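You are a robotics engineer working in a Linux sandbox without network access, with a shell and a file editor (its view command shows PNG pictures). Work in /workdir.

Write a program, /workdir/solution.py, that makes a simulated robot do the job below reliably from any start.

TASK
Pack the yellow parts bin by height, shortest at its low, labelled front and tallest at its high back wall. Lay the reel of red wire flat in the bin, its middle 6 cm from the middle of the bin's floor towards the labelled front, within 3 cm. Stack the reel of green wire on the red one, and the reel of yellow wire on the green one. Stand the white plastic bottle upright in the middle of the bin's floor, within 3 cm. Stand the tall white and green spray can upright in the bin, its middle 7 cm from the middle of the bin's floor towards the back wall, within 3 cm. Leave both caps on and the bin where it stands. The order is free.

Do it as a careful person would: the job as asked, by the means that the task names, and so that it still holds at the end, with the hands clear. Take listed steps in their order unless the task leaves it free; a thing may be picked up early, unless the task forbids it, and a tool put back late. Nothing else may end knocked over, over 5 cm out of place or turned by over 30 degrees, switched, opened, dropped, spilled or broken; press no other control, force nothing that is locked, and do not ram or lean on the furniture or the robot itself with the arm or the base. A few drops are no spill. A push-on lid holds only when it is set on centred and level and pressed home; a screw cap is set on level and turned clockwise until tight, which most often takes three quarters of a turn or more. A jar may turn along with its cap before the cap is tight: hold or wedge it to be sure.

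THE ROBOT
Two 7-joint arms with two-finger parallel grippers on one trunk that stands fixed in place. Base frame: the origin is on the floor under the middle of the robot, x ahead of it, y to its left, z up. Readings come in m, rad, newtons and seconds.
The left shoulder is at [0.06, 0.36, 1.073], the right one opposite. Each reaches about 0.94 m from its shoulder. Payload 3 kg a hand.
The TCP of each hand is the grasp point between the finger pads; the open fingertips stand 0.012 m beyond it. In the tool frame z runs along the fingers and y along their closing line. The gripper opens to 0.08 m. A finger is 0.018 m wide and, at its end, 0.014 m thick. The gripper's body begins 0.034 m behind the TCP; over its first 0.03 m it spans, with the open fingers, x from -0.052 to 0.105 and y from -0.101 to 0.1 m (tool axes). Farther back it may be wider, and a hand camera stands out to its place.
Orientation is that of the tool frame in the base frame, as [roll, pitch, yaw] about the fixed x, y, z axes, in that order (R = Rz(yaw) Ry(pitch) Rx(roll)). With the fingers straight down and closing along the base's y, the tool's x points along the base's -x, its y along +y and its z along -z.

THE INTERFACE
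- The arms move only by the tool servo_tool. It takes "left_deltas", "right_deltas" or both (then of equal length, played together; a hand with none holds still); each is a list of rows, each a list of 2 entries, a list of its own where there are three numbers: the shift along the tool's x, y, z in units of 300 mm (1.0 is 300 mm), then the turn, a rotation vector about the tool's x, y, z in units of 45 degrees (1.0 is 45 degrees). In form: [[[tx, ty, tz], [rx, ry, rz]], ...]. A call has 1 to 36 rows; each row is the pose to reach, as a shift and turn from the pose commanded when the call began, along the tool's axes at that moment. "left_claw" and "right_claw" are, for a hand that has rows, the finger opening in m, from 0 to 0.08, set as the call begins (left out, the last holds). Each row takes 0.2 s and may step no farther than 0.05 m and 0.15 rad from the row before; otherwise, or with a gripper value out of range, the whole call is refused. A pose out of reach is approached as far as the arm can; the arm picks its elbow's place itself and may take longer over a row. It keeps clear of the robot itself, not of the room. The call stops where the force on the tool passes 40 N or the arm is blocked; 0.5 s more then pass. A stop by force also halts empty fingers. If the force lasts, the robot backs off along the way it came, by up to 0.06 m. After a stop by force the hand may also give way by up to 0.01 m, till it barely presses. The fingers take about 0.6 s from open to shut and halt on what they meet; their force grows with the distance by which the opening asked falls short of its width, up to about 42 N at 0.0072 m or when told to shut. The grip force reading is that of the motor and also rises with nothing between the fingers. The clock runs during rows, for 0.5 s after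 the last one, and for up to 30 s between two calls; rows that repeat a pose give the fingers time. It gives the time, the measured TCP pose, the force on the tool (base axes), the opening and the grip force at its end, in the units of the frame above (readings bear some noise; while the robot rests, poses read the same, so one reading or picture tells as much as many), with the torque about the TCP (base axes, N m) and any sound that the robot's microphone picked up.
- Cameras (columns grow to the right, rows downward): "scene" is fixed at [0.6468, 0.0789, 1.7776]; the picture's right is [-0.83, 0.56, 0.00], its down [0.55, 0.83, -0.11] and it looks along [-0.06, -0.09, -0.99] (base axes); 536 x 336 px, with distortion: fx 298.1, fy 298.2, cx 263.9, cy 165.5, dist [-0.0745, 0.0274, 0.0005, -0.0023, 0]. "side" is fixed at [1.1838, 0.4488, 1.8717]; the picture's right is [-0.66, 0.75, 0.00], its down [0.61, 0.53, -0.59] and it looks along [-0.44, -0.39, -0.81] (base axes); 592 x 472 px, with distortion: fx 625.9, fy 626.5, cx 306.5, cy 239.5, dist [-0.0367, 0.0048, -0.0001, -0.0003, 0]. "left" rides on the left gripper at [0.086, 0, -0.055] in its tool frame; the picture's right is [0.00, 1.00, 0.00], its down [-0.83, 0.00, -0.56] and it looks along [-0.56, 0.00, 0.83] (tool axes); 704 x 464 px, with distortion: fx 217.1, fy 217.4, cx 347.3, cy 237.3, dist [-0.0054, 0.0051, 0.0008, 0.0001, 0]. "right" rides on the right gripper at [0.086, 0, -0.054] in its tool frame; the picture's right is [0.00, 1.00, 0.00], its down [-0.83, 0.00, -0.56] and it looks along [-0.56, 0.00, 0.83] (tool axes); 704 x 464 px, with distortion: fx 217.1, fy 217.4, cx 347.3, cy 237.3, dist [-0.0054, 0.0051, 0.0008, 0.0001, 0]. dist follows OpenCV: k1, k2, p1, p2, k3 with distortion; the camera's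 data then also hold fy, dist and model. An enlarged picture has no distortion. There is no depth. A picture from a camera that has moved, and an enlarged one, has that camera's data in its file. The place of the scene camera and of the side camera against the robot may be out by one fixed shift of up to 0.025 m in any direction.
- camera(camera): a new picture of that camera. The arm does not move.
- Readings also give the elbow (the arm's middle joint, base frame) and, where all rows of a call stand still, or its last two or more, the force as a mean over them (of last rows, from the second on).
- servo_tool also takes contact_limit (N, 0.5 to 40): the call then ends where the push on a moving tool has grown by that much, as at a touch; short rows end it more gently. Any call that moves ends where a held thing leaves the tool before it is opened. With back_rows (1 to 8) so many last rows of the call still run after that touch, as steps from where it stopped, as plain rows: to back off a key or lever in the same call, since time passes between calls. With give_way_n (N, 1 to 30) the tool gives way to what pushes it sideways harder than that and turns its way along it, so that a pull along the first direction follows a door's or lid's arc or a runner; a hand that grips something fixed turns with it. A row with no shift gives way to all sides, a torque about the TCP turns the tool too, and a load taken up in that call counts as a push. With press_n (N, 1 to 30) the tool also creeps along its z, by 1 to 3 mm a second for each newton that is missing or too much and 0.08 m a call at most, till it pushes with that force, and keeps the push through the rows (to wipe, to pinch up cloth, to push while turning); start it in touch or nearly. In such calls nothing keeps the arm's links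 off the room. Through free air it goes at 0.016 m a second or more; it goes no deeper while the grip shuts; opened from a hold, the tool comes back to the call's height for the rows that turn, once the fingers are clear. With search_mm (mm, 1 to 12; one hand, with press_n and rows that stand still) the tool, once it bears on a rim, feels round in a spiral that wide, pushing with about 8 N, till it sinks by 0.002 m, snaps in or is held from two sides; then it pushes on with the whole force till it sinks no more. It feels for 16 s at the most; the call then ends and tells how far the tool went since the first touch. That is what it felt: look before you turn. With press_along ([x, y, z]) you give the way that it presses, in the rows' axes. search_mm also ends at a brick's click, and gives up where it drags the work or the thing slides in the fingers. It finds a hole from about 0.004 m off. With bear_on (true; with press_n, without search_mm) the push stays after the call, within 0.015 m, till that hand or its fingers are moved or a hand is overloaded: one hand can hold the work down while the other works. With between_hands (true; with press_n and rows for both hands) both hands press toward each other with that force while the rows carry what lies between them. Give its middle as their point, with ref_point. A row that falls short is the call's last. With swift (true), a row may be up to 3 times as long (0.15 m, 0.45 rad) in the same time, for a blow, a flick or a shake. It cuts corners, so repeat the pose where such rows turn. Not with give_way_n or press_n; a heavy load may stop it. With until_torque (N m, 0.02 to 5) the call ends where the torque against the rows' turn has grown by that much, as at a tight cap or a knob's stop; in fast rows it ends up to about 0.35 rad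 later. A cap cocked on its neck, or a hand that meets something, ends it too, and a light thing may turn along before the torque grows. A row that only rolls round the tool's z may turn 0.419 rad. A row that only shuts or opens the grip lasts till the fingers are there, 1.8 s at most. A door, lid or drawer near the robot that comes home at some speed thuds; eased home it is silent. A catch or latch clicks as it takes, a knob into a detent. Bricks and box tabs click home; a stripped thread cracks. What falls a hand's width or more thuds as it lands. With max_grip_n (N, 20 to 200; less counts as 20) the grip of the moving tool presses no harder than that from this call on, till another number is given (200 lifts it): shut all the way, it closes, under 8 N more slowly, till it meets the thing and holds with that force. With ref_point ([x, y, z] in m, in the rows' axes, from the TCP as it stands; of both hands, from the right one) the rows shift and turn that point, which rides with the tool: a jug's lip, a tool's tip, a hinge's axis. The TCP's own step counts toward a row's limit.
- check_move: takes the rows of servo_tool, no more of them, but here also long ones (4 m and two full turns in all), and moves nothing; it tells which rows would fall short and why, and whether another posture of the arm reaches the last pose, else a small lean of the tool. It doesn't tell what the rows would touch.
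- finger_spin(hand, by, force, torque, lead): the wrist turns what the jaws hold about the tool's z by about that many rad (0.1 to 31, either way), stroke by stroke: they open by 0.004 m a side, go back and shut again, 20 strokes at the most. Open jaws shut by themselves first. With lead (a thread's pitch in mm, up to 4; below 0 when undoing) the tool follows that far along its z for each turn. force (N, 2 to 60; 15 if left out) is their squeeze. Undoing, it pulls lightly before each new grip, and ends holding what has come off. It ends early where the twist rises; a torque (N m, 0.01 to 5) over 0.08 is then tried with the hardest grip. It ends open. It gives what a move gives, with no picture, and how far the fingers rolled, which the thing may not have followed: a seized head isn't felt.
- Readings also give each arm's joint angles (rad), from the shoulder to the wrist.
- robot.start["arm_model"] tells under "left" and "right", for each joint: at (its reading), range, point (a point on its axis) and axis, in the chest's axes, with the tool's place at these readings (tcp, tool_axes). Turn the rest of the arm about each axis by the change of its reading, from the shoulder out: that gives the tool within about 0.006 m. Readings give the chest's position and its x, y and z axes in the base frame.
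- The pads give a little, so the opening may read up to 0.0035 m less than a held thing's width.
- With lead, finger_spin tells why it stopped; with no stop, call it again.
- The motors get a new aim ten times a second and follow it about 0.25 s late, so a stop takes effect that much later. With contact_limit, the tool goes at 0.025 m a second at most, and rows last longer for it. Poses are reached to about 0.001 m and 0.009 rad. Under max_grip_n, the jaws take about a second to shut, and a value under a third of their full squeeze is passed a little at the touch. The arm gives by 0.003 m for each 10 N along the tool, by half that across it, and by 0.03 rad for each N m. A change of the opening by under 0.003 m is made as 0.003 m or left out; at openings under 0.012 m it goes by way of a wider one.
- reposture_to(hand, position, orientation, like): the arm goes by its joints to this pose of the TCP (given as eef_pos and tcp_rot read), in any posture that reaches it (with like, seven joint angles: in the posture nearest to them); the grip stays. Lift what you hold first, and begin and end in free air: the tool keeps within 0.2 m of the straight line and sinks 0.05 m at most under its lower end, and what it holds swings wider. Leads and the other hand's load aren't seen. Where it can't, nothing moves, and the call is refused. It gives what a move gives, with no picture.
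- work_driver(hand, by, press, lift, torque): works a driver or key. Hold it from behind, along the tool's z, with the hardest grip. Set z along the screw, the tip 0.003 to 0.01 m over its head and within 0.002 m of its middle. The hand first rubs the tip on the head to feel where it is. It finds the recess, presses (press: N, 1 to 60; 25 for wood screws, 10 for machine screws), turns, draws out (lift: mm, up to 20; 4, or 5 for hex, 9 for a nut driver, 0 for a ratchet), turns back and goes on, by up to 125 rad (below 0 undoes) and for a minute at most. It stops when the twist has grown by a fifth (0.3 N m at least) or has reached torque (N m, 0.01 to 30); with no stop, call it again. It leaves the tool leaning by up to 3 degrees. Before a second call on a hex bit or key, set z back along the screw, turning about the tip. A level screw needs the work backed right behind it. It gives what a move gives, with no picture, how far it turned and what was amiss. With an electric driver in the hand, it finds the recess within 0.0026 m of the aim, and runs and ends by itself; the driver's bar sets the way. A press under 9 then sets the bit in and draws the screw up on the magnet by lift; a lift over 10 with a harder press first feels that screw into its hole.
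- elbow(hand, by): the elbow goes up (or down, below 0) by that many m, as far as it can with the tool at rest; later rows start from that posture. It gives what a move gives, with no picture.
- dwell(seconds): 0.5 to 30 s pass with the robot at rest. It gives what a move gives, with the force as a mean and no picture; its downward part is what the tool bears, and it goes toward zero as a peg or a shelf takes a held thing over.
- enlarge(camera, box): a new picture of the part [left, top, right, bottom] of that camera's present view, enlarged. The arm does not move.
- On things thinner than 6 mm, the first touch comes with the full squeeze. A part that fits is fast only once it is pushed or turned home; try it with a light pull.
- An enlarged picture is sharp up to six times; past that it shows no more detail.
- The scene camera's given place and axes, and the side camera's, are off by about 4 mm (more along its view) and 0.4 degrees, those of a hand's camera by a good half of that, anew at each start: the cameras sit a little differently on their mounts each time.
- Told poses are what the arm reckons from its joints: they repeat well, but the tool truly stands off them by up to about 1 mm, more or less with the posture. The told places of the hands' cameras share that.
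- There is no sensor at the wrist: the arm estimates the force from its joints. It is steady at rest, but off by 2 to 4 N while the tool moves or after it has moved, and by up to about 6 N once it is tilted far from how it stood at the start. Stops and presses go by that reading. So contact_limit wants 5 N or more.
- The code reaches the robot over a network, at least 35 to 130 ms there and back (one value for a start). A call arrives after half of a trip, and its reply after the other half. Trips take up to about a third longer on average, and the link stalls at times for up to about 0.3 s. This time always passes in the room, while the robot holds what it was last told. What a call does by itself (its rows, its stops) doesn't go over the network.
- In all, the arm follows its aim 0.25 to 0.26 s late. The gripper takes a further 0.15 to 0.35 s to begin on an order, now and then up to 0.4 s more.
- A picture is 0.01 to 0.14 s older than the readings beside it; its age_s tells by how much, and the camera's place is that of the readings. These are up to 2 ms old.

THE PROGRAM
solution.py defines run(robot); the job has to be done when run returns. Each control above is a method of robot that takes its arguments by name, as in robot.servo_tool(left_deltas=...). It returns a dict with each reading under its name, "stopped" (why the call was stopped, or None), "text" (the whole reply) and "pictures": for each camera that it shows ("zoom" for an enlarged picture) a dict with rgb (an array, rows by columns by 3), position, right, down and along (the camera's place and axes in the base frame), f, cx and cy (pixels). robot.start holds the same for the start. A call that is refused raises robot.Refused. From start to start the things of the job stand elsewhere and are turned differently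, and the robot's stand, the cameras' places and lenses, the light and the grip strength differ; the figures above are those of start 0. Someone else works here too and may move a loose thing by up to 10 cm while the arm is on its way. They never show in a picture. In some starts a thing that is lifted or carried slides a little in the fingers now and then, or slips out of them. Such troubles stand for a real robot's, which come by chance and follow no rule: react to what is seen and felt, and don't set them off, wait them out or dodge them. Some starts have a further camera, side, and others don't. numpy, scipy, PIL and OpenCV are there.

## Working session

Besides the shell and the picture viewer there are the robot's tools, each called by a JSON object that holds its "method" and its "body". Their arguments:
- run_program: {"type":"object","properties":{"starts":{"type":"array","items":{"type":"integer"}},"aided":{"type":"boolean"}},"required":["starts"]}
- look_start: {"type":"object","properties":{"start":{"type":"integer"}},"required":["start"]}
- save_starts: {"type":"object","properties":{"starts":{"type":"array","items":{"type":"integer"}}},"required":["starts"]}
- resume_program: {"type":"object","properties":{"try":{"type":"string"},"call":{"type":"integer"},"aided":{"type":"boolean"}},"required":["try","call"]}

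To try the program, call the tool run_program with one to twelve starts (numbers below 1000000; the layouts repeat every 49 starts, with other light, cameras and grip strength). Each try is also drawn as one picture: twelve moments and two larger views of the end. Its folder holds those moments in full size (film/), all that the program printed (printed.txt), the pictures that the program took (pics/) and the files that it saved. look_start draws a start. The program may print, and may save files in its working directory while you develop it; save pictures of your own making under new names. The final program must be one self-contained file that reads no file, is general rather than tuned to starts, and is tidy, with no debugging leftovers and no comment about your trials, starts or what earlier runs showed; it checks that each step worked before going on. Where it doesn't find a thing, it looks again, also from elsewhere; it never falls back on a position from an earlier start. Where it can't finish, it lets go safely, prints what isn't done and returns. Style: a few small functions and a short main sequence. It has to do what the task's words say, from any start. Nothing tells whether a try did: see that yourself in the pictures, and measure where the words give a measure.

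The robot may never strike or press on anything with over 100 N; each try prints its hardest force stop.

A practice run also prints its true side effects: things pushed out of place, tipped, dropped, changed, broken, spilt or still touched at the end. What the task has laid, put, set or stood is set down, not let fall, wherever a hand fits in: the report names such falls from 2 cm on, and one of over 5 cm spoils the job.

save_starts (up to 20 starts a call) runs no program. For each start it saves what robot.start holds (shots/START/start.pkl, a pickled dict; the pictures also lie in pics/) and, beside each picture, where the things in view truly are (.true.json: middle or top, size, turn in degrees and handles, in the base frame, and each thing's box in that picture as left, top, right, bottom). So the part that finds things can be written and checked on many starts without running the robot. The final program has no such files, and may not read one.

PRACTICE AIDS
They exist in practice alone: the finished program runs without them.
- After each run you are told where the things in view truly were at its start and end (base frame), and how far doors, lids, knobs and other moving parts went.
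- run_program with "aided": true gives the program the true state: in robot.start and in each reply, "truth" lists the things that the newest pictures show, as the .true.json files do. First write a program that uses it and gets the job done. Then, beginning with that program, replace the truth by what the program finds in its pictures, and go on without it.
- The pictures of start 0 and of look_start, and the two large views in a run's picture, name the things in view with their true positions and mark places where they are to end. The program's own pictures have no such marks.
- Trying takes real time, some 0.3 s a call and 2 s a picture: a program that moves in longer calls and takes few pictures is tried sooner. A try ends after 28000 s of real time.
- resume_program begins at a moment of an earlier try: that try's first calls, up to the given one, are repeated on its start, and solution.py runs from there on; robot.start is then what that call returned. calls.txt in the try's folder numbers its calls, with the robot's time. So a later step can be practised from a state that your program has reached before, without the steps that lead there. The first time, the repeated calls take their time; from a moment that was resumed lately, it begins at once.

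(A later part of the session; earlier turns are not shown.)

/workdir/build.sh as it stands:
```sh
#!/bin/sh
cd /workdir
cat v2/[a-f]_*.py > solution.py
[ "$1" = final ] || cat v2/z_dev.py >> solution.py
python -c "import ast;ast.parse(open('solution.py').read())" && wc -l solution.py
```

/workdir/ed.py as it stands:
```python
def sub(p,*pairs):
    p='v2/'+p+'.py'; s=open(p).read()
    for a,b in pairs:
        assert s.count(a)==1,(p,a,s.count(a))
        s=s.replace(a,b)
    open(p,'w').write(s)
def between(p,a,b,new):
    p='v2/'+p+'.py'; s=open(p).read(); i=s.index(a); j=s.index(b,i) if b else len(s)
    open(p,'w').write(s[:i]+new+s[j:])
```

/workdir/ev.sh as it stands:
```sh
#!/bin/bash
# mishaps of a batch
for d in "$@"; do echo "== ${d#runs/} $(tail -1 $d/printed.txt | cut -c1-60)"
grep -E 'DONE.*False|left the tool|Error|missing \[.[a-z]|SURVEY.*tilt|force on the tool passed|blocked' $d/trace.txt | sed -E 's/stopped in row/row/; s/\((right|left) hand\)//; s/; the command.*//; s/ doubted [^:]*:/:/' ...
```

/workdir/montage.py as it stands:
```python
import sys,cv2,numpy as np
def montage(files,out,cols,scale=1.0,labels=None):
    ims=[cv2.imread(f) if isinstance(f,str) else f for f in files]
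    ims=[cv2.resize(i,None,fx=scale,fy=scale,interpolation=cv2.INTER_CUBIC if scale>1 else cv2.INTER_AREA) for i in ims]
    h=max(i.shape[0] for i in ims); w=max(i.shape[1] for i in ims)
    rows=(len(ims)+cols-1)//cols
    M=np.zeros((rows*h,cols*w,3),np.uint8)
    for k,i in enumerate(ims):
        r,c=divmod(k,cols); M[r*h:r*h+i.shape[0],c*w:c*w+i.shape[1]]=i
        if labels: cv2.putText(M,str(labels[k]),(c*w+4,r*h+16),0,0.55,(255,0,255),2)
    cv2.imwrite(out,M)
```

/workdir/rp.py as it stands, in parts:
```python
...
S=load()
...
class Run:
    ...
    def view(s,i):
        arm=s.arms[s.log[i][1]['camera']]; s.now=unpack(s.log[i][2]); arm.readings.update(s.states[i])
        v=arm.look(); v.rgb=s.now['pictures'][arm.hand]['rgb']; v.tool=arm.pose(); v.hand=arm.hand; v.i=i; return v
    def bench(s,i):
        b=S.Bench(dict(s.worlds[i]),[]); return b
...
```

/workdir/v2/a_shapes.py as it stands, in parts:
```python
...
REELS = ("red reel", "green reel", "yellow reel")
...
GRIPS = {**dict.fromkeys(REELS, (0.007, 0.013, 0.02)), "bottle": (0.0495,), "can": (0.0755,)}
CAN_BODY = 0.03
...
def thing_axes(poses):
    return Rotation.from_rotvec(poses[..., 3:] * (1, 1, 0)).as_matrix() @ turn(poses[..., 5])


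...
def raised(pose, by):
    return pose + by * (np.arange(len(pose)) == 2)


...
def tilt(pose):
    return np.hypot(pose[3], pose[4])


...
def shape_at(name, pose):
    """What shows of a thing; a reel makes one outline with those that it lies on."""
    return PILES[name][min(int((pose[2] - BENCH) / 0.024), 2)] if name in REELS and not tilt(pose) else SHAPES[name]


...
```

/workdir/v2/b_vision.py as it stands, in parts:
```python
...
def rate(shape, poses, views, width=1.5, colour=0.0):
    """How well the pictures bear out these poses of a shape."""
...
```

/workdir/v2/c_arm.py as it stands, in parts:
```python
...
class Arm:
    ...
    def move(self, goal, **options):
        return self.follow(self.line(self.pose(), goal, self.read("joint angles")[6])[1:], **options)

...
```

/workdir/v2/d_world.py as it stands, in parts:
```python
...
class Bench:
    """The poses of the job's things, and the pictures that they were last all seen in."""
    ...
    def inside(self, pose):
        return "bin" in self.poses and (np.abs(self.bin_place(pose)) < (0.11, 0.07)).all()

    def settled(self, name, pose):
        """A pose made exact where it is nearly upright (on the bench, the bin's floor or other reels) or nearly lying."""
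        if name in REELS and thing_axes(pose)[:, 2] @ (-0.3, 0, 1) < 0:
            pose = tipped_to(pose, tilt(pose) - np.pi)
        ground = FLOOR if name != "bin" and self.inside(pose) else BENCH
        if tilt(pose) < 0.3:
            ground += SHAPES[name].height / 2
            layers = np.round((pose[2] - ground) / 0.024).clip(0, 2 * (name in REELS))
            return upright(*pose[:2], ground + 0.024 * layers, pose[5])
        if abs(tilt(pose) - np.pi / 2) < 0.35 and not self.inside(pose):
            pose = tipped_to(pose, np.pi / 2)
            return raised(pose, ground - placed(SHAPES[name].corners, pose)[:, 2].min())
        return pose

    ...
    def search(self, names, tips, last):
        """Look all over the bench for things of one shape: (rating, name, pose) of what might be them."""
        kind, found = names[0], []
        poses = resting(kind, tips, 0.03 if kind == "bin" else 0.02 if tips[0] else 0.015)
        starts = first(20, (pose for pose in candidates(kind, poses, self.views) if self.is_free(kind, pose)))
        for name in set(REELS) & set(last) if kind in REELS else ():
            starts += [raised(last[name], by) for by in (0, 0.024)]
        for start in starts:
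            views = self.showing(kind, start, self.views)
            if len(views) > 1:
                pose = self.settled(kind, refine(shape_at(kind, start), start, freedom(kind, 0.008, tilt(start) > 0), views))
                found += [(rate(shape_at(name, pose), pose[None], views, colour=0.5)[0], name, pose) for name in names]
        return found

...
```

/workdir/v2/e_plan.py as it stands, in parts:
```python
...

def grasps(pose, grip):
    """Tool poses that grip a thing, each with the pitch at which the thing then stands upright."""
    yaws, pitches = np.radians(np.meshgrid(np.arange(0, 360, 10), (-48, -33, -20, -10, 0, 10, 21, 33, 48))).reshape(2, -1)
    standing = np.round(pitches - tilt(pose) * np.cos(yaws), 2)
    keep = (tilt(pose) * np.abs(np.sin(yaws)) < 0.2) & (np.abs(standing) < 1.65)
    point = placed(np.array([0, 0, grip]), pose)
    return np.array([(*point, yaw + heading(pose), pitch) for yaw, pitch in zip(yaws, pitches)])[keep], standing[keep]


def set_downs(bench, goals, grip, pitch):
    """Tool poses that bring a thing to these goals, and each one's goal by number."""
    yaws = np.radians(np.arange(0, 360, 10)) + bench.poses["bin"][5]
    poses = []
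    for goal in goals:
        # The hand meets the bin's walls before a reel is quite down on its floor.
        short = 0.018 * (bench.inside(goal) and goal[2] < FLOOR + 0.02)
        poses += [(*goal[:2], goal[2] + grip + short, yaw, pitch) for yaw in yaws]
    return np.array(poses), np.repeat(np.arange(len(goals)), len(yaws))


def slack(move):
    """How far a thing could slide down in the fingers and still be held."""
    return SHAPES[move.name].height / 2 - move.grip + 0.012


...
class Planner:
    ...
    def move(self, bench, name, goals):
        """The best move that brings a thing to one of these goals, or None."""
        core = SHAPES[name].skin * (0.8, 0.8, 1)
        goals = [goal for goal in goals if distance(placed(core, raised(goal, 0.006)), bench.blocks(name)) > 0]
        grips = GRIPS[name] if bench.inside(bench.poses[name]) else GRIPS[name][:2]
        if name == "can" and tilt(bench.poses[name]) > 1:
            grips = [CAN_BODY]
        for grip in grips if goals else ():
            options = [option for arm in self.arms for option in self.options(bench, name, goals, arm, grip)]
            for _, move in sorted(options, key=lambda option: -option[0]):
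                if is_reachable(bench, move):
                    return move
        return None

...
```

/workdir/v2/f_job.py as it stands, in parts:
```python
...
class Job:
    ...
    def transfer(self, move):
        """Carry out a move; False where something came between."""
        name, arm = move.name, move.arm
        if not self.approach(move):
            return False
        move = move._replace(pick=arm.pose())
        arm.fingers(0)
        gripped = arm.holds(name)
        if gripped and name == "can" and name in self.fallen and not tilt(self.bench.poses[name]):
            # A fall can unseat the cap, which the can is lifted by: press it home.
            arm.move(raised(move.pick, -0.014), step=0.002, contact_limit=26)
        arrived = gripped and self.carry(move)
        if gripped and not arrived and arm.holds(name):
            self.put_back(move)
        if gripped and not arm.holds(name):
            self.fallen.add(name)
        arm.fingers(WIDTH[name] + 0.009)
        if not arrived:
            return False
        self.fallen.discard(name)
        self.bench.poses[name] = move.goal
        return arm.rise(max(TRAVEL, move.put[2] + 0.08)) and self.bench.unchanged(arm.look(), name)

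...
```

View /workdir/pics/m.png

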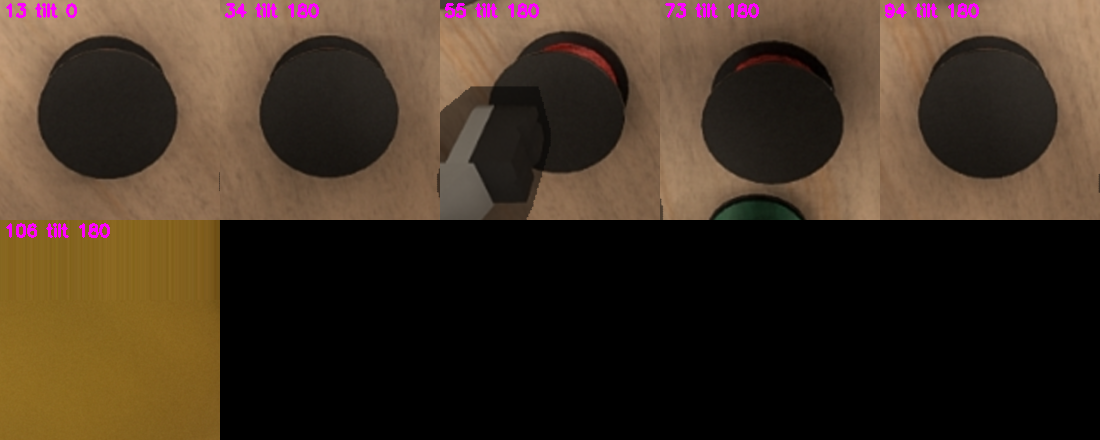

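```bash
cd /workdir && python - <<'E'
from ed import *
sub('d_world',('''        if name in REELS and thing_axes(pose)[:, 2] @ (-0.3, 0, 1) < 0:
''','''        if name in REELS and tilt(pose) > 2:
'''),('''                found += [(rate(shape_at(name, pose), pose[None], views, colour=0.5)[0], name, pose) for name in names]
''','''                doubt = 0.05 * (tilt(pose) > 0)
                found += [(rate(shape_at(name, pose), pose[None], views, colour=0.5)[0] - doubt, name, pose) for name in names]
'''))
sub('e_plan',('''def grasps(pose, grip):''','''def grips(bench, name):
    """Where to grip a thing, firmest first; below 0, a reel on its edge is to be laid on its other face."""
    pose = bench.poses[name]
    usual = GRIPS[name] if bench.inside(pose) else GRIPS[name][:2]
    if tilt(pose) < 1 or name == "bottle":
        return usual
    return [CAN_BODY] if name == "can" else [side * grip for grip in usual for side in (1, -1)]


def grasps(pose, grip):'''),('np.round(pitches - tilt(pose) * np.cos(yaws), 2)','np.round(pitches - (tilt(pose) - np.pi * (grip < 0)) * np.cos(yaws), 2)'),
('goal[2] + grip + short','goal[2] + abs(grip) + short'),('/ 2 - move.grip + 0.012','/ 2 - abs(move.grip) + 0.012'),
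('''        grips = GRIPS[name] if bench.inside(bench.poses[name]) else GRIPS[name][:2]
        if name == "can" and tilt(bench.poses[name]) > 1:
            grips = [CAN_BODY]
        for grip in grips if goals else ():
''','''        for grip in grips(bench, name) if goals else ():
'''))
sub('f_job',('raised(move.pick, -0.014), step=0.002, contact_limit=26','raised(move.pick, -0.025), step=0.002, contact_limit=24'))
E
./build.sh; python - <<'E'
from rp import *
for run,name in (('015_start78','red reel'),('014_start66','yellow reel'),('015_start76','yellow reel')):
    R=Run(run); L=[l for l in open(f'runs/{run}/trace.txt')]; k=[i for i,l in enumerate(L) if l.startswith('SURVEY') and 'tilt' in l][0]; n=int(L[k-1].split()[0])+1
    looks=[i for i in R.looks if i<=n][-5:]; b=S.Bench({k:v for k,v in R.worlds[n].items() if k!=name},[R.view(i) for i in looks])
    f=b.search([name],[0],{})+b.search([name],[np.pi/2,.6],{})
    print(run,R.worlds[n][name].round(3),[(round(r,2),round(np.degrees(S.tilt(p)))) for r,_,p in sorted(f,key=lambda x:-x[0])[:8]])
E
```

```text
972 solution.py
015_start78 [ 0.572 -0.239  0.772  0.     0.    -0.087] [(np.float64(1.11), 0), (np.float64(1.11), 21), (np.float64(1.09), 0), (np.float64(1.03), 0), (np.float64(1.03), 0), (np.float64(1.02), 0), (np.float64(1.01), 0), (np.float64(0.89), 47)]
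014_start66 [0.669 0.292 0.772 0.    0.    2.723] [(np.float64(1.13), 0), (np.float64(1.12), 0), (np.float64(1.12), 0), (np.float64(1.11), 0), (np.float64(1.1), 0), (np.float64(1.02), 24), (np.float64(1.0), 0), (np.float64(0.99), 23)]
015_start76 [0.674 0.138 0.787 1.571 0.    1.553] [(np.float64(0.98), 90), (np.float64(0.95), 90), (np.float64(0.75), 90), (np.float64(0.63), 90), (np.float64(0.52), 30), (np.float64(0.5), 27), (np.float64(0.49), 59), (np.float64(0.49), 53)]
```

{"method": "run_program", "body": {"starts": [84,85,87,98,99,100,101,102,103,104,105,106], "aided": true}}

```text
start 84: the program ran to its end; ended at 336 s after 127 calls; force stops 0; side effects: none; picture: runs/016_start84/film.png
truly, at the start (base frame, m): red wire reel middle [0.59, -0.25, 0.772], turned -90.0 degrees; parts bin top [0.66, 0.05, 0.764], turned -90.0 degrees; green wire reel middle [0.614, -0.167, 0.772], turned -132.0 degrees; yellow wire reel middle [0.622, 0.313, 0.772], turned 8.0 degrees; alcohol bottle middle [0.677, -0.31, 0.818], turned 48.0 degrees; activator can middle [0.668, -0.485, 0.837], turned 83.0 degrees; radio aerial middle [0.823, 0.173, 0.859], turned to 0.6 degrees (shut -45.0, open 3.0); video lead middle [0.899, 0.261, 0.935], turned to 0.0 degrees (shut -50.0, open 50.0); lid middle [0.677, -0.31, 0.87], turned 48.0 degrees; cooling fan middle [0.9, 0.297, 0.946], turned to 0.0 degrees (shut 0.0, open 360.0); motor lead middle [0.847, 0.236, 0.863], turned to -0.0 degrees (shut 0.0, open 60.0); video aerial middle [0.917, 0.298, 0.961], turned to 0.0 degrees (shut -50.0, open 50.0); video loom middle [0.887, 0.249, 0.898], turned to -0.0 degrees (shut -25.0, open 25.0); battery socket middle [0.871, 0.207, 0.869], turned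 to 0.0 degrees (shut -25.0, open 0.0); truck camera middle [0.901, 0.344, 0.936], turned to -0.0 degrees (shut 0.0, open 48.0); cab door middle [0.841, 0.342, 0.862], turned to 0.0 degrees (shut 0.0, open 65.0)
truly, at the end (base frame, m): red wire reel middle [0.609, 0.038, 0.776], turned -100.0 degrees; green wire reel middle [0.614, 0.038, 0.8], turned -171.0 degrees; yellow wire reel middle [0.614, 0.039, 0.824], turned -1.0 degrees; alcohol bottle middle [0.667, 0.052, 0.822], turned 88.0 degrees; activator can middle [0.731, 0.051, 0.841], turned 93.0 degrees
truly, parts that move: radio aerial turns from -45 (shut) to 3 (open) degrees: 0.6 at the start, 0.6 to 0.6 on the way, 0.6 at the end; video lead turns from -50 (shut) to 50 (open) degrees: 0 at the start, 0 to 0 on the way, 0 at the end; cooling fan turns from 0 (shut) to 360 (open) degrees: 0 at the start, 0 to 0 on the way, 0 at the end; motor lead turns from 0 (shut) to 60 (open) degrees: -0 at the start, -0 to -0 on the way, -0 at the end; video aerial turns from -50 (shut) to 50 (open) degrees: 0 at the start, 0 to 0 on the way, 0 at the end; video loom turns from -25 (shut) to 25 (open) degrees: -0 at the start, -0 to -0 on the way, -0 at the end; battery socket turns from -25 (shut) to 0 (open) degrees: 0 at the start, 0 to 0 on the way, 0 at the end; truck camera turns from 0 (shut) to 48 (open) degrees: -0 at the start, -0 to -0 on the way, -0 at the end
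The bin is packed.

start 85: the program ran to its end; ended at 215 s after 84 calls; force stops 0; side effects: none; picture: runs/016_start85/film.png
truly, at the start (base frame, m): red wire reel middle [0.592, -0.324, 0.772], turned 11.0 degrees; parts bin top [0.642, 0.056, 0.764], turned -111.0 degrees; green wire reel middle [0.561, -0.128, 0.772], turned 132.0 degrees; yellow wire reel middle [0.592, 0.247, 0.772], turned -35.0 degrees; alcohol bottle middle [0.687, -0.134, 0.818], turned -7.0 degrees; activator can middle [0.735, -0.442, 0.837], turned 176.0 degrees; radio aerial middle [0.823, 0.173, 0.859], turned to 0.6 degrees (shut -45.0, open 3.0); video lead middle [0.899, 0.261, 0.935], turned to 0.0 degrees (shut -50.0, open 50.0); motor lead middle [0.847, 0.235, 0.863], turned to -0.0 degrees (shut 0.0, open 60.0); battery socket middle [0.871, 0.207, 0.869], turned to 0.0 degrees (shut -25.0, open 0.0); video loom middle [0.887, 0.249, 0.898], turned to -0.0 degrees (shut -25.0, open 25.0); can cap middle [0.735, -0.442, 0.92], turned 176.0 degrees; cooling fan middle [0.9, 0.297, 0.946], turned to 0.0 degrees (shut 0.0, open 360.0); parts bin middle [0.642, 0.056, 0.822], turned -111.0 degrees; video aerial middle [0.917, 0.298, 0.961], turned to 0.0 degrees (shut -50.0, open 50.0); lid middle [0.687, -0.134, 0.87], turned -7.0 degrees
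truly, at the end (base frame, m): red wire reel middle [0.589, 0.062, 0.776], turned 60.0 degrees; parts bin top [0.642, 0.056, 0.764], turned -111.0 degrees; green wire reel middle [0.593, 0.06, 0.8], turned -159.0 degrees; yellow wire reel middle [0.591, 0.058, 0.824], turned -16.0 degrees; alcohol bottle middle [0.65, 0.053, 0.822], turned 72.0 degrees; activator can middle [0.708, 0.027, 0.841], turned -145.0 degrees
truly, parts that move: radio aerial turns from -45 (shut) to 3 (open) degrees: 0.6 at the start, 0.6 to 0.6 on the way, 0.6 at the end; video lead turns from -50 (shut) to 50 (open) degrees: 0 at the start, 0 to 0 on the way, 0 at the end; motor lead turns from 0 (shut) to 60 (open) degrees: -0 at the start, -0 to -0 on the way, -0 at the end; battery socket turns from -25 (shut) to 0 (open) degrees: 0 at the start, 0 to 0 on the way, 0 at the end; video loom turns from -25 (shut) to 25 (open) degrees: -0 at the start, -0 to -0 on the way, -0 at the end; cooling fan turns from 0 (shut) to 360 (open) degrees: 0 at the start, 0 to 0 on the way, 0 at the end; video aerial turns from -50 (shut) to 50 (open) degrees: 0 at the start, 0 to 0 on the way, 0 at the end; rear wheel turns from 0 (shut) to 360 (open) degrees: 0 at the start, 0 to 0 on the way, 0 at the end
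The bin is packed.

start 87: the program ran to its end; ended at 356 s after 128 calls; force stops 0; side effects: none; picture: runs/016_start87/film.png
truly, at the start (base frame, m): red wire reel middle [0.706, -0.283, 0.772], turned 83.0 degrees; parts bin top [0.76, 0.05, 0.764], turned -90.0 degrees; green wire reel middle [0.687, -0.117, 0.772], turned 40.0 degrees; yellow wire reel middle [0.726, 0.335, 0.772], turned 164.0 degrees; alcohol bottle middle [0.827, -0.126, 0.818], turned 60.0 degrees; activator can middle [0.727, -0.46, 0.837], turned 90.0 degrees; can cap middle [0.727, -0.46, 0.92], turned 90.0 degrees; lid middle [0.827, -0.126, 0.87], turned 60.0 degrees; parts bin middle [0.76, 0.05, 0.822], turned -90.0 degrees
truly, at the end (base frame, m): red wire reel middle [0.71, 0.064, 0.776], turned 64.0 degrees; parts bin top [0.76, 0.049, 0.764], turned -90.0 degrees; green wire reel middle [0.71, 0.065, 0.8], turned -13.0 degrees; yellow wire reel middle [0.71, 0.066, 0.824], turned 94.0 degrees; alcohol bottle middle [0.767, 0.049, 0.822], turned 90.0 degrees; activator can middle [0.834, 0.053, 0.841], turned 120.0 degrees
truly, parts that move: cab door turns from 0 (shut) to 65 (open) degrees: 0 at the start, 0 to 0 on the way, 0 at the end; truck camera turns from 0 (shut) to 48 (open) degrees: -0 at the start, -0 to -0 on the way, -0 at the end; cooling fan turns from 0 (shut) to 360 (open) degrees: 0 at the start, 0 to 0 on the way, 0 at the end; video aerial turns from -50 (shut) to 50 (open) degrees: 0 at the start, 0 to 0 on the way, 0 at the end; video lead turns from -50 (shut) to 50 (open) degrees: 0 at the start, 0 to 0 on the way, 0 at the end; radio aerial turns from -45 (shut) to 3 (open) degrees: 0.6 at the start,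 0.6 to 0.6 on the way, 0.6 at the end; motor lead turns from 0 (shut) to 60 (open) degrees: -0 at the start, -0 to -0 on the way, -0 at the end; battery socket turns from -25 (shut) to 0 (open) degrees: 0 at the start, 0 to 0 on the way, 0 at the end
The bin is packed.

start 98: the program ran to its end; ended at 469 s after 188 calls; force stops 0; side effects: none; picture: runs/016_start98/film.png
truly, at the start (base frame, m): red wire reel middle [0.657, -0.211, 0.772], turned -4.0 degrees; parts bin top [0.71, 0.1, 0.764], turned -90.0 degrees; green wire reel middle [0.652, -0.123, 0.772], turned 44.0 degrees; yellow wire reel middle [0.673, 0.321, 0.772], turned -167.0 degrees; alcohol bottle middle [0.715, -0.049, 0.818], turned -176.0 degrees; activator can middle [0.68, -0.398, 0.837], turned 15.0 degrees; can cap middle [0.68, -0.398, 0.92], turned 15.0 degrees; lid middle [0.715, -0.049, 0.87], turned -176.0 degrees; parts bin middle [0.71, 0.1, 0.822], turned -90.0 degrees; radio aerial middle [0.873, 0.223, 0.859], turned to 0.6 degrees (shut -45.0, open 3.0); motor lead middle [0.897, 0.286, 0.863], turned to -0.0 degrees (shut 0.0, open 60.0); cab door middle [0.891, 0.392, 0.862], turned to 0.0 degrees (shut 0.0, open 65.0); battery socket middle [0.921, 0.257, 0.869], turned to 0.0 degrees (shut -25.0, open 0.0); video lead middle [0.949, 0.311, 0.935], turned to 0.0 degrees (shut -50.0, open 50.0); video loom middle [0.937, 0.299, 0.898], turned to -0.0 degrees (shut -25.0, open 25.0); rear wheel middle [0.881, 0.268, 0.796], turned to 0.0 degrees (shut 0.0, open 360.0)
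truly, at the end (base frame, m): red wire reel middle [0.66, 0.086, 0.776], turned -9.0 degrees; parts bin top [0.71, 0.1, 0.764], turned -90.0 degrees; green wire reel middle [0.663, 0.085, 0.8], turned -40.0 degrees; yellow wire reel middle [0.662, 0.083, 0.824], turned -67.0 degrees; alcohol bottle middle [0.722, 0.1, 0.822], turned -90.0 degrees; activator can middle [0.785, 0.101, 0.841], turned -2.0 degrees
truly, parts that move: radio aerial turns from -45 (shut) to 3 (open) degrees: 0.6 at the start, 0.6 to 0.6 on the way, 0.6 at the end; motor lead turns from 0 (shut) to 60 (open) degrees: -0 at the start, -0 to -0 on the way, -0 at the end; cab door turns from 0 (shut) to 65 (open) degrees: 0 at the start, 0 to 0 on the way, 0 at the end; battery socket turns from -25 (shut) to 0 (open) degrees: 0 at the start, 0 to 0 on the way, 0 at the end; video lead turns from -50 (shut) to 50 (open) degrees: 0 at the start, 0 to 0 on the way, 0 at the end; video loom turns from -25 (shut) to 25 (open) degrees: -0 at the start, -0 to -0 on the way, -0 at the end; rear wheel turns from 0 (shut) to 360 (open) degrees: 0 at the start, 0 to 0 on the way, 0 at the end; cooling fan turns from 0 (shut) to 360 (open) degrees: 0 at the start, 0 to 0 on the way, 0 at the end
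The bin is packed.

start 99: the program ran to its end; ended at 190 s after 62 calls; force stops 0; side effects: wire reel green tipped; wire reel green was dropped, not set down; picture: runs/016_start99/film.png
truly, at the start (base frame, m): red wire reel middle [0.713, -0.256, 0.772], turned 44.0 degrees; parts bin top [0.76, 0.05, 0.764], turned -90.0 degrees; green wire reel middle [0.717, -0.141, 0.772], turned -9.0 degrees; yellow wire reel middle [0.712, 0.202, 0.772], turned -117.0 degrees; alcohol bottle middle [0.809, -0.113, 0.818], turned -101.0 degrees; activator can middle [0.705, -0.387, 0.837], turned 170.0 degrees; can cap middle [0.705, -0.387, 0.92], turned 170.0 degrees; parts bin middle [0.76, 0.05, 0.822], turned -90.0 degrees; lid middle [0.809, -0.113, 0.87], turned -101.0 degrees
truly, at the end (base frame, m): red wire reel middle [0.712, 0.072, 0.776], turned -147.0 degrees; parts bin top [0.76, 0.048, 0.764], turned -89.0 degrees; green wire reel middle [0.729, 0.011, 0.776], turned -168.0 degrees; yellow wire reel middle [0.712, 0.202, 0.772], turned -117.0 degrees; alcohol bottle middle [0.809, -0.113, 0.818], turned -101.0 degrees; activator can middle [0.705, -0.387, 0.837], turned 170.0 degrees; can cap middle [0.705, -0.387, 0.92], turned 170.0 degrees
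truly, parts that move: cab door turns from 0 (shut) to 65 (open) degrees: 0 at the start, 0 to 0 on the way, 0 at the end; truck camera turns from 0 (shut) to 48 (open) degrees: -0 at the start, -0 to -0 on the way, -0 at the end; cooling fan turns from 0 (shut) to 360 (open) degrees: 0 at the start, 0 to 0 on the way, 0 at the end; video lead turns from -50 (shut) to 50 (open) degrees: 0 at the start, 0 to 0 on the way, 0 at the end; video aerial turns from -50 (shut) to 50 (open) degrees: 0 at the start, 0 to 0 on the way, 0 at the end; radio aerial turns from -45 (shut) to 3 (open) degrees: 0.6 at the start, 0.6 to 0.6 on the way, 0.6 at the end; motor lead turns from 0 (shut) to 60 (open) degrees: -0 at the start, -0 to -0 on the way, -0 at the end; battery socket turns from -25 (shut) to 0 (open) degrees: 0 at the start, 0 to 0 on the way, 0 at the end
Stopped: the hand can't get at the green reel
Not done: green reel, yellow reel, bottle, can

start 100: the program ran to its end; ended at 314 s after 116 calls; force stops 0; side effects: none; picture: runs/016_start100/film.png
truly, at the start (base frame, m): red wire reel middle [0.69, -0.3, 0.772], turned -90.0 degrees; parts bin top [0.757, -0.058, 0.764], turned -92.0 degrees; green wire reel middle [0.69, -0.18, 0.772], turned -90.0 degrees; yellow wire reel middle [0.737, 0.265, 0.772], turned 93.0 degrees; alcohol bottle middle [0.756, -0.251, 0.818], turned -85.0 degrees; activator can middle [0.747, -0.406, 0.837], turned 19.0 degrees; can cap middle [0.747, -0.406, 0.92], turned 19.0 degrees; lid middle [0.756, -0.251, 0.87], turned -85.0 degrees; parts bin middle [0.757, -0.058, 0.822], turned -92.0 degrees; radio aerial middle [0.923, 0.123, 0.859], turned to 0.6 degrees (shut -45.0, open 3.0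); motor lead middle [0.947, 0.185, 0.863], turned to -0.0 degrees (shut 0.0, open 60.0); cab door middle [0.941, 0.292, 0.862], turned to 0.0 degrees (shut 0.0, open 65.0); battery socket middle [0.971, 0.157, 0.869], turned to 0.0 degrees (shut -25.0, open 0.0)
truly, at the end (base frame, m): red wire reel middle [0.707, -0.071, 0.776], turned -179.0 degrees; parts bin top [0.757, -0.058, 0.764], turned -92.0 degrees; green wire reel middle [0.707, -0.077, 0.8], turned -91.0 degrees; yellow wire reel middle [0.707, -0.076, 0.824], turned 44.0 degrees; alcohol bottle middle [0.766, -0.058, 0.822], turned -87.0 degrees; activator can middle [0.827, -0.057, 0.841], turned 39.0 degrees
truly, parts that move: radio aerial turns from -45 (shut) to 3 (open) degrees: 0.6 at the start, 0.6 to 0.6 on the way, 0.6 at the end; motor lead turns from 0 (shut) to 60 (open) degrees: -0 at the start, -0 to -0 on the way, -0 at the end; cab door turns from 0 (shut) to 65 (open) degrees: 0 at the start, 0 to 0 on the way, 0 at the end; battery socket turns from -25 (shut) to 0 (open) degrees: 0 at the start, 0 to 0 on the way, 0 at the end; truck camera turns from 0 (shut) to 48 (open) degrees: -0 at the start, -0 to -0 on the way, -0 at the end; cooling fan turns from 0 (shut) to 360 (open) degrees: 0 at the start, 0 to 0 on the way, 0 at the end; video lead turns from -50 (shut) to 50 (open) degrees: 0 at the start, 0 to 0 on the way, 0 at the end; video loom turns from -25 (shut) to 25 (open) degrees: -0 at the start, -0 to -0 on the way, -0 at the end
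The bin is packed.

start 101: the program ran to its end; ended at 309 s after 115 calls; force stops 0; side effects: activator tipped; activator/cap was pushed out of place; activator/cap came off; activator/cap was dropped, not set down; picture: runs/016_start101/film.png
truly, at the start (base frame, m): red wire reel middle [0.64, -0.26, 0.772], turned -176.0 degrees; parts bin top [0.696, 0.102, 0.764], turned -34.0 degrees; green wire reel middle [0.622, -0.096, 0.772], turned -22.0 degrees; yellow wire reel middle [0.647, 0.359, 0.772], turned -154.0 degrees; alcohol bottle middle [0.719, -0.189, 0.818], turned -123.0 degrees; activator can middle [0.571, -0.243, 0.837], turned 176.0 degrees; can cap middle [0.571, -0.243, 0.92], turned 176.0 degrees; lid middle [0.719, -0.189, 0.87], turned -123.0 degrees; parts bin middle [0.696, 0.102, 0.822], turned -34.0 degrees; radio aerial middle [0.873, 0.223, 0.859], turned to 0.6 degrees (shut -45.0, open 3.0); fresh paper towel middle [0.9, -0.27, 0.76], its own corners [[0.852, -0.205, 0.76], [0.839, -0.324, 0.76], [0.948, -0.335, 0.76], [0.961, -0.216, 0.76]], 100% lying open; motor lead middle [0.897, 0.286, 0.863], turned to -0.0 degrees (shut 0.0, open 60.0); printed bumper middle [0.911, -0.116, 0.778], turned -10.0 degrees; rear wheel middle [0.881, 0.268, 0.796], turned to 0.0 degrees (shut 0.0, open 360.0); battery socket middle [0.921, 0.257, 0.869], turned to 0.0 degrees (shut -25.0, open 0.0); cab door middle [0.891, 0.392, 0.862], turned to 0.0 degrees (shut 0.0, open 65.0)
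truly, at the end (base frame, m): red wire reel middle [0.68, 0.053, 0.776], turned 160.0 degrees; parts bin top [0.696, 0.102, 0.764], turned -34.0 degrees; green wire reel middle [0.685, 0.056, 0.8], turned -62.0 degrees; yellow wire reel middle [0.684, 0.055, 0.824], turned 168.0 degrees; alcohol bottle middle [0.703, 0.111, 0.822], turned -38.0 degrees; activator can middle [0.913, -0.037, 0.796], turned 143.0 degrees
truly, parts that move: radio aerial turns from -45 (shut) to 3 (open) degrees: 0.6 at the start, 0.6 to 0.6 on the way, 0.6 at the end; motor lead turns from 0 (shut) to 60 (open) degrees: -0 at the start, -0 to -0 on the way, -0 at the end; rear wheel turns from 0 (shut) to 360 (open) degrees: 0 at the start, 0 to 0 on the way, 0 at the end; battery socket turns from -25 (shut) to 0 (open) degrees: 0 at the start, 0 to 0 on the way, 0 at the end; cab door turns from 0 (shut) to 65 (open) degrees: 0 at the start, 0 to 0 on the way, 0 at the end; video loom turns from -25 (shut) to 25 (open) degrees: -0 at the start, -0 to -0 on the way, -0 at the end; video lead turns from -50 (shut) to 50 (open) degrees: 0 at the start, 0 to 0 on the way, 0 at the end; cooling fan turns from 0 (shut) to 360 (open) degrees: 0 at the start, 0 to 0 on the way, -0 at the end
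Stopped: the hand can't get at the can
Not done: can

start 102: the program ran to its end; ended at 214 s after 83 calls; force stops 0; side effects: none; picture: runs/016_start102/film.png
truly, at the start (base frame, m): red wire reel middle [0.631, -0.288, 0.772], turned 158.0 degrees; parts bin top [0.701, 0.013, 0.764], turned -85.0 degrees; green wire reel middle [0.634, -0.198, 0.772], turned -57.0 degrees; yellow wire reel middle [0.661, 0.225, 0.772], turned -45.0 degrees; alcohol bottle middle [0.729, -0.366, 0.818], turned -134.0 degrees; activator can middle [0.733, -0.135, 0.837], turned -173.0 degrees; lid middle [0.729, -0.366, 0.87], turned -134.0 degrees; can cap middle [0.733, -0.135, 0.92], turned -173.0 degrees; parts bin middle [0.701, 0.013, 0.822], turned -85.0 degrees; radio aerial middle [0.873, 0.173, 0.859], turned to 0.6 degrees (shut -45.0, open 3.0); motor lead middle [0.897, 0.236, 0.863], turned to -0.0 degrees (shut 0.0, open 60.0); battery socket middle [0.921, 0.207, 0.869], turned to 0.0 degrees (shut -25.0, open 0.0); video lead middle [0.949, 0.261, 0.935], turned to 0.0 degrees (shut -50.0, open 50.0); video loom middle [0.937, 0.249, 0.898], turned to -0.0 degrees (shut -25.0, open 25.0); cooling fan middle [0.95, 0.297, 0.946], turned to 0.0 degrees (shut 0.0, open 360.0); rear wheel middle [0.881, 0.218, 0.796], turned to 0.0 degrees (shut 0.0, open 360.0)
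truly, at the end (base frame, m): red wire reel middle [0.652, -0.007, 0.776], turned 113.0 degrees; green wire reel middle [0.657, -0.009, 0.8], turned 28.0 degrees; yellow wire reel middle [0.655, -0.003, 0.824], turned -70.0 degrees; alcohol bottle middle [0.709, 0.01, 0.822], turned -79.0 degrees; activator can middle [0.768, 0.012, 0.841], turned -168.0 degrees
truly, parts that move: radio aerial turns from -45 (shut) to 3 (open) degrees: 0.6 at the start, 0.6 to 0.6 on the way, 0.6 at the end; motor lead turns from 0 (shut) to 60 (open) degrees: -0 at the start, -0 to -0 on the way, -0 at the end; battery socket turns from -25 (shut) to 0 (open) degrees: 0 at the start, 0 to 0 on the way, 0 at the end; video lead turns from -50 (shut) to 50 (open) degrees: 0 at the start, 0 to 0 on the way, 0 at the end; video loom turns from -25 (shut) to 25 (open) degrees: -0 at the start, -0 to -0 on the way, -0 at the end; cooling fan turns from 0 (shut) to 360 (open) degrees: 0 at the start, 0 to 0 on the way, 0 at the end; rear wheel turns from 0 (shut) to 360 (open) degrees: 0 at the start, 0 to 0 on the way, 0 at the end; truck camera turns from 0 (shut) to 48 (open) degrees: -0 at the start, -0 to -0 on the way, -0 at the end
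The bin is packed.

start 103: the program ran to its end; ended at 220 s after 85 calls; force stops 0; side effects: none; picture: runs/016_start103/film.png
truly, at the start (base frame, m): red wire reel middle [0.616, -0.235, 0.772], turned 95.0 degrees; parts bin top [0.66, 0.1, 0.764], turned -90.0 degrees; green wire reel middle [0.64, -0.125, 0.772], turned 67.0 degrees; yellow wire reel middle [0.604, 0.325, 0.772], turned 37.0 degrees; alcohol bottle middle [0.736, -0.032, 0.818], turned -102.0 degrees; activator can middle [0.693, -0.259, 0.837], turned -170.0 degrees; can cap middle [0.693, -0.259, 0.92], turned -170.0 degrees; lid middle [0.736, -0.032, 0.87], turned -102.0 degrees; parts bin middle [0.66, 0.1, 0.822], turned -90.0 degrees; radio aerial middle [0.823, 0.223, 0.859], turned to 0.6 degrees (shut -45.0, open 3.0); fresh paper towel middle [0.85, -0.27, 0.76], its own corners [[0.802, -0.205, 0.76], [0.789, -0.324, 0.76], [0.898, -0.335, 0.76], [0.911, -0.216, 0.76]], 100% lying open; motor lead middle [0.847, 0.286, 0.863], turned to -0.0 degrees (shut 0.0, open 60.0); printed bumper middle [0.861, -0.116, 0.778], turned -10.0 degrees; battery socket middle [0.871, 0.257, 0.869], turned to 0.0 degrees (shut -25.0, open 0.0)
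truly, at the end (base frame, m): red wire reel middle [0.608, 0.086, 0.776], turned 60.0 degrees; parts bin top [0.66, 0.1, 0.764], turned -90.0 degrees; green wire reel middle [0.612, 0.085, 0.8], turned 8.0 degrees; yellow wire reel middle [0.609, 0.082, 0.824], turned 7.0 degrees; alcohol bottle middle [0.671, 0.096, 0.822], turned -82.0 degrees; activator can middle [0.731, 0.096, 0.841], turned -150.0 degrees
truly, parts that move: radio aerial turns from -45 (shut) to 3 (open) degrees: 0.6 at the start, 0.6 to 0.6 on the way, 0.6 at the end; motor lead turns from 0 (shut) to 60 (open) degrees: -0 at the start, -0 to -0 on the way, -0 at the end; battery socket turns from -25 (shut) to 0 (open) degrees: 0 at the start, 0 to 0 on the way, 0 at the end; cooling fan turns from 0 (shut) to 360 (open) degrees: 0 at the start, 0 to 0 on the way, 0 at the end; truck camera turns from 0 (shut) to 48 (open) degrees: -0 at the start, -0 to -0 on the way, -0 at the end; video aerial turns from -50 (shut) to 50 (open) degrees: 0 at the start, 0 to 0 on the way, 0 at the end; video lead turns from -50 (shut) to 50 (open) degrees: 0 at the start, 0 to 0 on the way, 0 at the end; cab door turns from 0 (shut) to 65 (open) degrees: 0 at the start, 0 to 0 on the way, 0 at the end
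The bin is packed.

start 104: the program ran to its end; ended at 224 s after 84 calls; force stops 0; side effects: none; picture: runs/016_start104/film.png
truly, at the start (base frame, m): red wire reel middle [0.668, -0.267, 0.772], turned -35.0 degrees; parts bin top [0.74, 0.014, 0.764], turned -91.0 degrees; green wire reel middle [0.671, -0.129, 0.772], turned -148.0 degrees; yellow wire reel middle [0.705, 0.202, 0.772], turned -113.0 degrees; alcohol bottle middle [0.83, -0.15, 0.818], turned -90.0 degrees; activator can middle [0.764, -0.424, 0.837], turned -116.0 degrees; parts bin middle [0.74, 0.014, 0.822], turned -91.0 degrees; radio aerial middle [0.923, 0.173, 0.859], turned to 0.6 degrees (shut -45.0, open 3.0); motor lead middle [0.947, 0.235, 0.863], turned to -0.0 degrees (shut 0.0, open 60.0); can cap middle [0.764, -0.424, 0.92], turned -116.0 degrees; battery socket middle [0.971, 0.207, 0.869], turned to 0.0 degrees (shut -25.0, open 0.0); video lead middle [0.999, 0.261, 0.935], turned to 0.0 degrees (shut -50.0, open 50.0); video loom middle [0.987, 0.249, 0.898], turned to -0.0 degrees (shut -25.0, open 25.0); cooling fan middle [1.0, 0.297, 0.946], turned to 0.0 degrees (shut 0.0, open 360.0); rear wheel middle [0.932, 0.218, 0.796], turned to 0.0 degrees (shut 0.0, open 360.0); video aerial middle [1.017, 0.298, 0.961], turned to 0.0 degrees (shut -50.0, open 50.0)
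truly, at the end (base frame, m): red wire reel middle [0.694, 0.029, 0.776], turned -55.0 degrees; parts bin top [0.74, 0.014, 0.764], turned -91.0 degrees; green wire reel middle [0.698, 0.028, 0.8], turned -98.0 degrees; yellow wire reel middle [0.695, 0.031, 0.824], turned -154.0 degrees; alcohol bottle middle [0.756, 0.011, 0.822], turned -91.0 degrees; activator can middle [0.819, 0.011, 0.841], turned -86.0 degrees
truly, parts that move: radio aerial turns from -45 (shut) to 3 (open) degrees: 0.6 at the start, 0.6 to 0.6 on the way, 0.6 at the end; motor lead turns from 0 (shut) to 60 (open) degrees: -0 at the start, -0 to -0 on the way, -0 at the end; battery socket turns from -25 (shut) to 0 (open) degrees: 0 at the start, 0 to 0 on the way, 0 at the end; video lead turns from -50 (shut) to 50 (open) degrees: 0 at the start, 0 to 0 on the way, 0 at the end; video loom turns from -25 (shut) to 25 (open) degrees: -0 at the start, -0 to -0 on the way, -0 at the end; cooling fan turns from 0 (shut) to 360 (open) degrees: 0 at the start, 0 to 0 on the way, 0 at the end; rear wheel turns from 0 (shut) to 360 (open) degrees: 0 at the start, 0 to 0 on the way, 0 at the end; video aerial turns from -50 (shut) to 50 (open) degrees: 0 at the start, 0 to 0 on the way, 0 at the end
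The bin is packed.

start 105: the program ran to its end; ended at 395 s after 161 calls; force stops 0; side effects: none; picture: runs/016_start105/film.png
truly, at the start (base frame, m): red wire reel middle [0.664, -0.253, 0.772], turned -107.0 degrees; parts bin top [0.71, 0.1, 0.764], turned -90.0 degrees; green wire reel middle [0.654, -0.119, 0.772], turned -165.0 degrees; yellow wire reel middle [0.67, 0.244, 0.772], turned 26.0 degrees; alcohol bottle middle [0.757, -0.125, 0.818], turned -60.0 degrees; activator can middle [0.752, -0.294, 0.837], turned 7.0 degrees; can cap middle [0.752, -0.294, 0.92], turned 7.0 degrees; lid middle [0.757, -0.125, 0.87], turned -60.0 degrees; parts bin middle [0.71, 0.1, 0.822], turned -90.0 degrees; radio aerial middle [0.873, 0.223, 0.859], turned to 0.6 degrees (shut -45.0, open 3.0)
truly, at the end (base frame, m): red wire reel middle [0.662, 0.084, 0.776], turned -29.0 degrees; parts bin top [0.71, 0.1, 0.764], turned -90.0 degrees; green wire reel middle [0.667, 0.083, 0.8], turned 145.0 degrees; yellow wire reel middle [0.664, 0.087, 0.824], turned 18.0 degrees; alcohol bottle middle [0.723, 0.1, 0.822], turned -89.0 degrees; activator can middle [0.781, 0.099, 0.841], turned 28.0 degrees
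truly, parts that move: radio aerial turns from -45 (shut) to 3 (open) degrees: 0.6 at the start, 0.6 to 0.6 on the way, 0.6 at the end; cooling fan turns from 0 (shut) to 360 (open) degrees: 0 at the start, 0 to 0 on the way, 0 at the end; truck camera turns from 0 (shut) to 48 (open) degrees: -0 at the start, -0 to -0 on the way, -0 at the end; cab door turns from 0 (shut) to 65 (open) degrees: 0 at the start, 0 to 0 on the way, 0 at the end; video lead turns from -50 (shut) to 50 (open) degrees: 0 at the start, 0 to 0 on the way, 0 at the end; motor lead turns from 0 (shut) to 60 (open) degrees: -0 at the start, -0 to -0 on the way, -0 at the end; video loom turns from -25 (shut) to 25 (open) degrees: -0 at the start, -0 to -0 on the way, -0 at the end; battery socket turns from -25 (shut) to 0 (open) degrees: 0 at the start, 0 to 0 on the way, 0 at the end
The bin is packed.

start 106: the program ran to its end; ended at 246 s after 98 calls; force stops 0; side effects: none; picture: runs/016_start106/film.png
truly, at the start (base frame, m): red wire reel middle [0.685, -0.241, 0.772], turned -133.0 degrees; parts bin top [0.76, 0.1, 0.764], turned -90.0 degrees; green wire reel middle [0.681, -0.098, 0.772], turned 111.0 degrees; yellow wire reel middle [0.721, 0.276, 0.772], turned 169.0 degrees; alcohol bottle middle [0.84, -0.145, 0.818], turned -164.0 degrees; activator can middle [0.838, -0.367, 0.837], turned -80.0 degrees; can cap middle [0.838, -0.367, 0.92], turned -80.0 degrees; parts bin middle [0.76, 0.1, 0.822], turned -90.0 degrees; lid middle [0.84, -0.145, 0.87], turned -164.0 degrees; radio aerial middle [0.923, 0.223, 0.859], turned to 0.6 degrees (shut -45.0, open 3.0); motor lead middle [0.947, 0.285, 0.863], turned to -0.0 degrees (shut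 0.0, open 60.0); rear wheel middle [0.932, 0.268, 0.796], turned to 0.0 degrees (shut 0.0, open 360.0); battery socket middle [0.971, 0.257, 0.869], turned to 0.0 degrees (shut -25.0, open 0.0); cab door middle [0.941, 0.392, 0.862], turned to 0.0 degrees (shut 0.0, open 65.0); video loom middle [0.987, 0.299, 0.898], turned to -0.0 degrees (shut -25.0, open 25.0); video lead middle [0.999, 0.311, 0.935], turned to 0.0 degrees (shut -50.0, open 50.0)
truly, at the end (base frame, m): red wire reel middle [0.708, 0.112, 0.776], turned -12.0 degrees; green wire reel middle [0.713, 0.113, 0.8], turned 172.0 degrees; yellow wire reel middle [0.71, 0.116, 0.824], turned 139.0 degrees; alcohol bottle middle [0.766, 0.097, 0.822], turned -84.0 degrees; activator can middle [0.832, 0.099, 0.841], turned -49.0 degrees
truly, parts that move: radio aerial turns from -45 (shut) to 3 (open) degrees: 0.6 at the start, 0.6 to 0.6 on the way, 0.6 at the end; motor lead turns from 0 (shut) to 60 (open) degrees: -0 at the start, -0 to -0 on the way, -0 at the end; rear wheel turns from 0 (shut) to 360 (open) degrees: 0 at the start, 0 to 0 on the way, 0 at the end; battery socket turns from -25 (shut) to 0 (open) degrees: 0 at the start, 0 to 0 on the way, 0 at the end; cab door turns from 0 (shut) to 65 (open) degrees: 0 at the start, 0 to 0 on the way, 0 at the end; video loom turns from -25 (shut) to 25 (open) degrees: -0 at the start, -0 to -0 on the way, -0 at the end; video lead turns from -50 (shut) to 50 (open) degrees: 0 at the start, 0 to 0 on the way, 0 at the end; cooling fan turns from 0 (shut) to 360 (open) degrees: 0 at the start, 0 to 0 on the way, 0 at the end
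The bin is packed.
```

```bash
cd /workdir && ./ev.sh runs/016_*
```

```text
== 016_start100 The bin is packed.
DONE yellow reel False yel 68,-17 true [0.669, 0.28, 0.772, 0.0, 176.0]
== 016_start101 Not done: can
DONE yellow reel False yel -90,-15 true [0.737, 0.372, 0.772, 0.0, -67.0]
    101 t265 r rows16 [0.808, 0.024, 1.051] gap 0.0000 row 7 : the held thing left the tool
DONE can False can -87,26,40 tilt 0/83.0 true [0.913, -0.037, 0.811, 83.0, 233.0]
SURVEY 21s missing []: red -1,-0 | can 36,43,-25 tilt 90/83.0 
== 016_start102 The bin is packed.
== 016_start103 The bin is packed.
== 016_start104 The bin is packed.
== 016_start105 The bin is packed.
    17 t58 r rows22 [0.665, -0.201, 0.881] gap 0.0096 row 8 : the held thing left the tool
DONE red reel False red -27,-32 true [0.691, -0.22, 0.772, 0.0, -20.0]
DONE red reel False red 73,51 true [0.617, -0.273, 0.772, 0.0, -19.0]
    82 t225 l rows17 [0.669, 0.232, 0.9] gap 0.0000 row 7 : the held thing left the tool
DONE yellow reel False yel 5,-0 true [0.665, 0.245, 0.772, 0.0, 118.0]
DONE can False can 1,0 true [0.752, -0.294, 0.852, 0.0, 97.0]
== 016_start106 The bin is packed.
== 016_start84 The bin is packed.
    16 t56 r rows20 [0.594, -0.207, 0.831] gap 0.0425 row 4 : the held thing left the tool
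DONE red reel False red -0,-20 true [0.592, -0.23, 0.772, 0.0, 13.0]
    74 t205 r rows22 [0.676, -0.26, 0.895] gap 0.0050 row 4 : the held thing left the tool
DONE bottle False bot -4,-7 a2 true [0.682, -0.303, 0.819, 0.0, 137.0]
== 016_start85 The bin is packed.
== 016_start87 The bin is packed.
DONE green reel False gre -65,-47 true [0.75, -0.068, 0.772, 0.0, 117.0]
== 016_start98 The bin is packed.
    19 t64 r rows8 [0.66, 0.085, 0.828] gap 0.0163 row 1 : the held thing left the tool
DONE red reel False red -3,-298,-4 true [0.66, 0.086, 0.776, 0.0, 81.0]
    41 t115 r rows19 [0.653, -0.112, 0.88] gap 0.0337 row 6 : the held thing left the tool
DONE green reel False gre 3,-27 true [0.649, -0.097, 0.772, 0.0, 128.0]
    91 t232 r rows18 [0.716, -0.047, 0.95] gap 0.0000 row 5 : the held thing left the tool
DONE bottle False bot 3,1 a-4 true [0.712, -0.049, 0.819, 0.0, -80.0]
    125 t324 r rows22 [0.718, -0.226, 0.96] gap 0.0350 row 11 : the held thing left the tool
DONE can False can -5,-199,50 tilt 0/90.0 true [0.688, -0.2, 0.801, 90.0, 80.0]
SURVEY 21s missing []: red -1,-1 | can 1,14,-15 tilt 90/90.0 
DONE can False can 1,-0 true [0.679, -0.09, 0.852, 0.0, 7.0]
== 016_start99 Not done: green reel, yellow reel, bottle, can
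DONE red reel False red -87,39 true [0.797, -0.298, 0.772, 0.0, 129.0]
    47 t137 l rows19 [0.714, 0.034, 0.902] gap 0.0302 row 17 : the held thing left the tool
DONE green reel False gre -14,-152,-4 tilt 0/180.0 true [0.729, 0.011, 0.776, 180.0, -78.0]
SURVEY 10s missing []: red -3,-9 | gre 1,-2 tilt 0/180.0 
```

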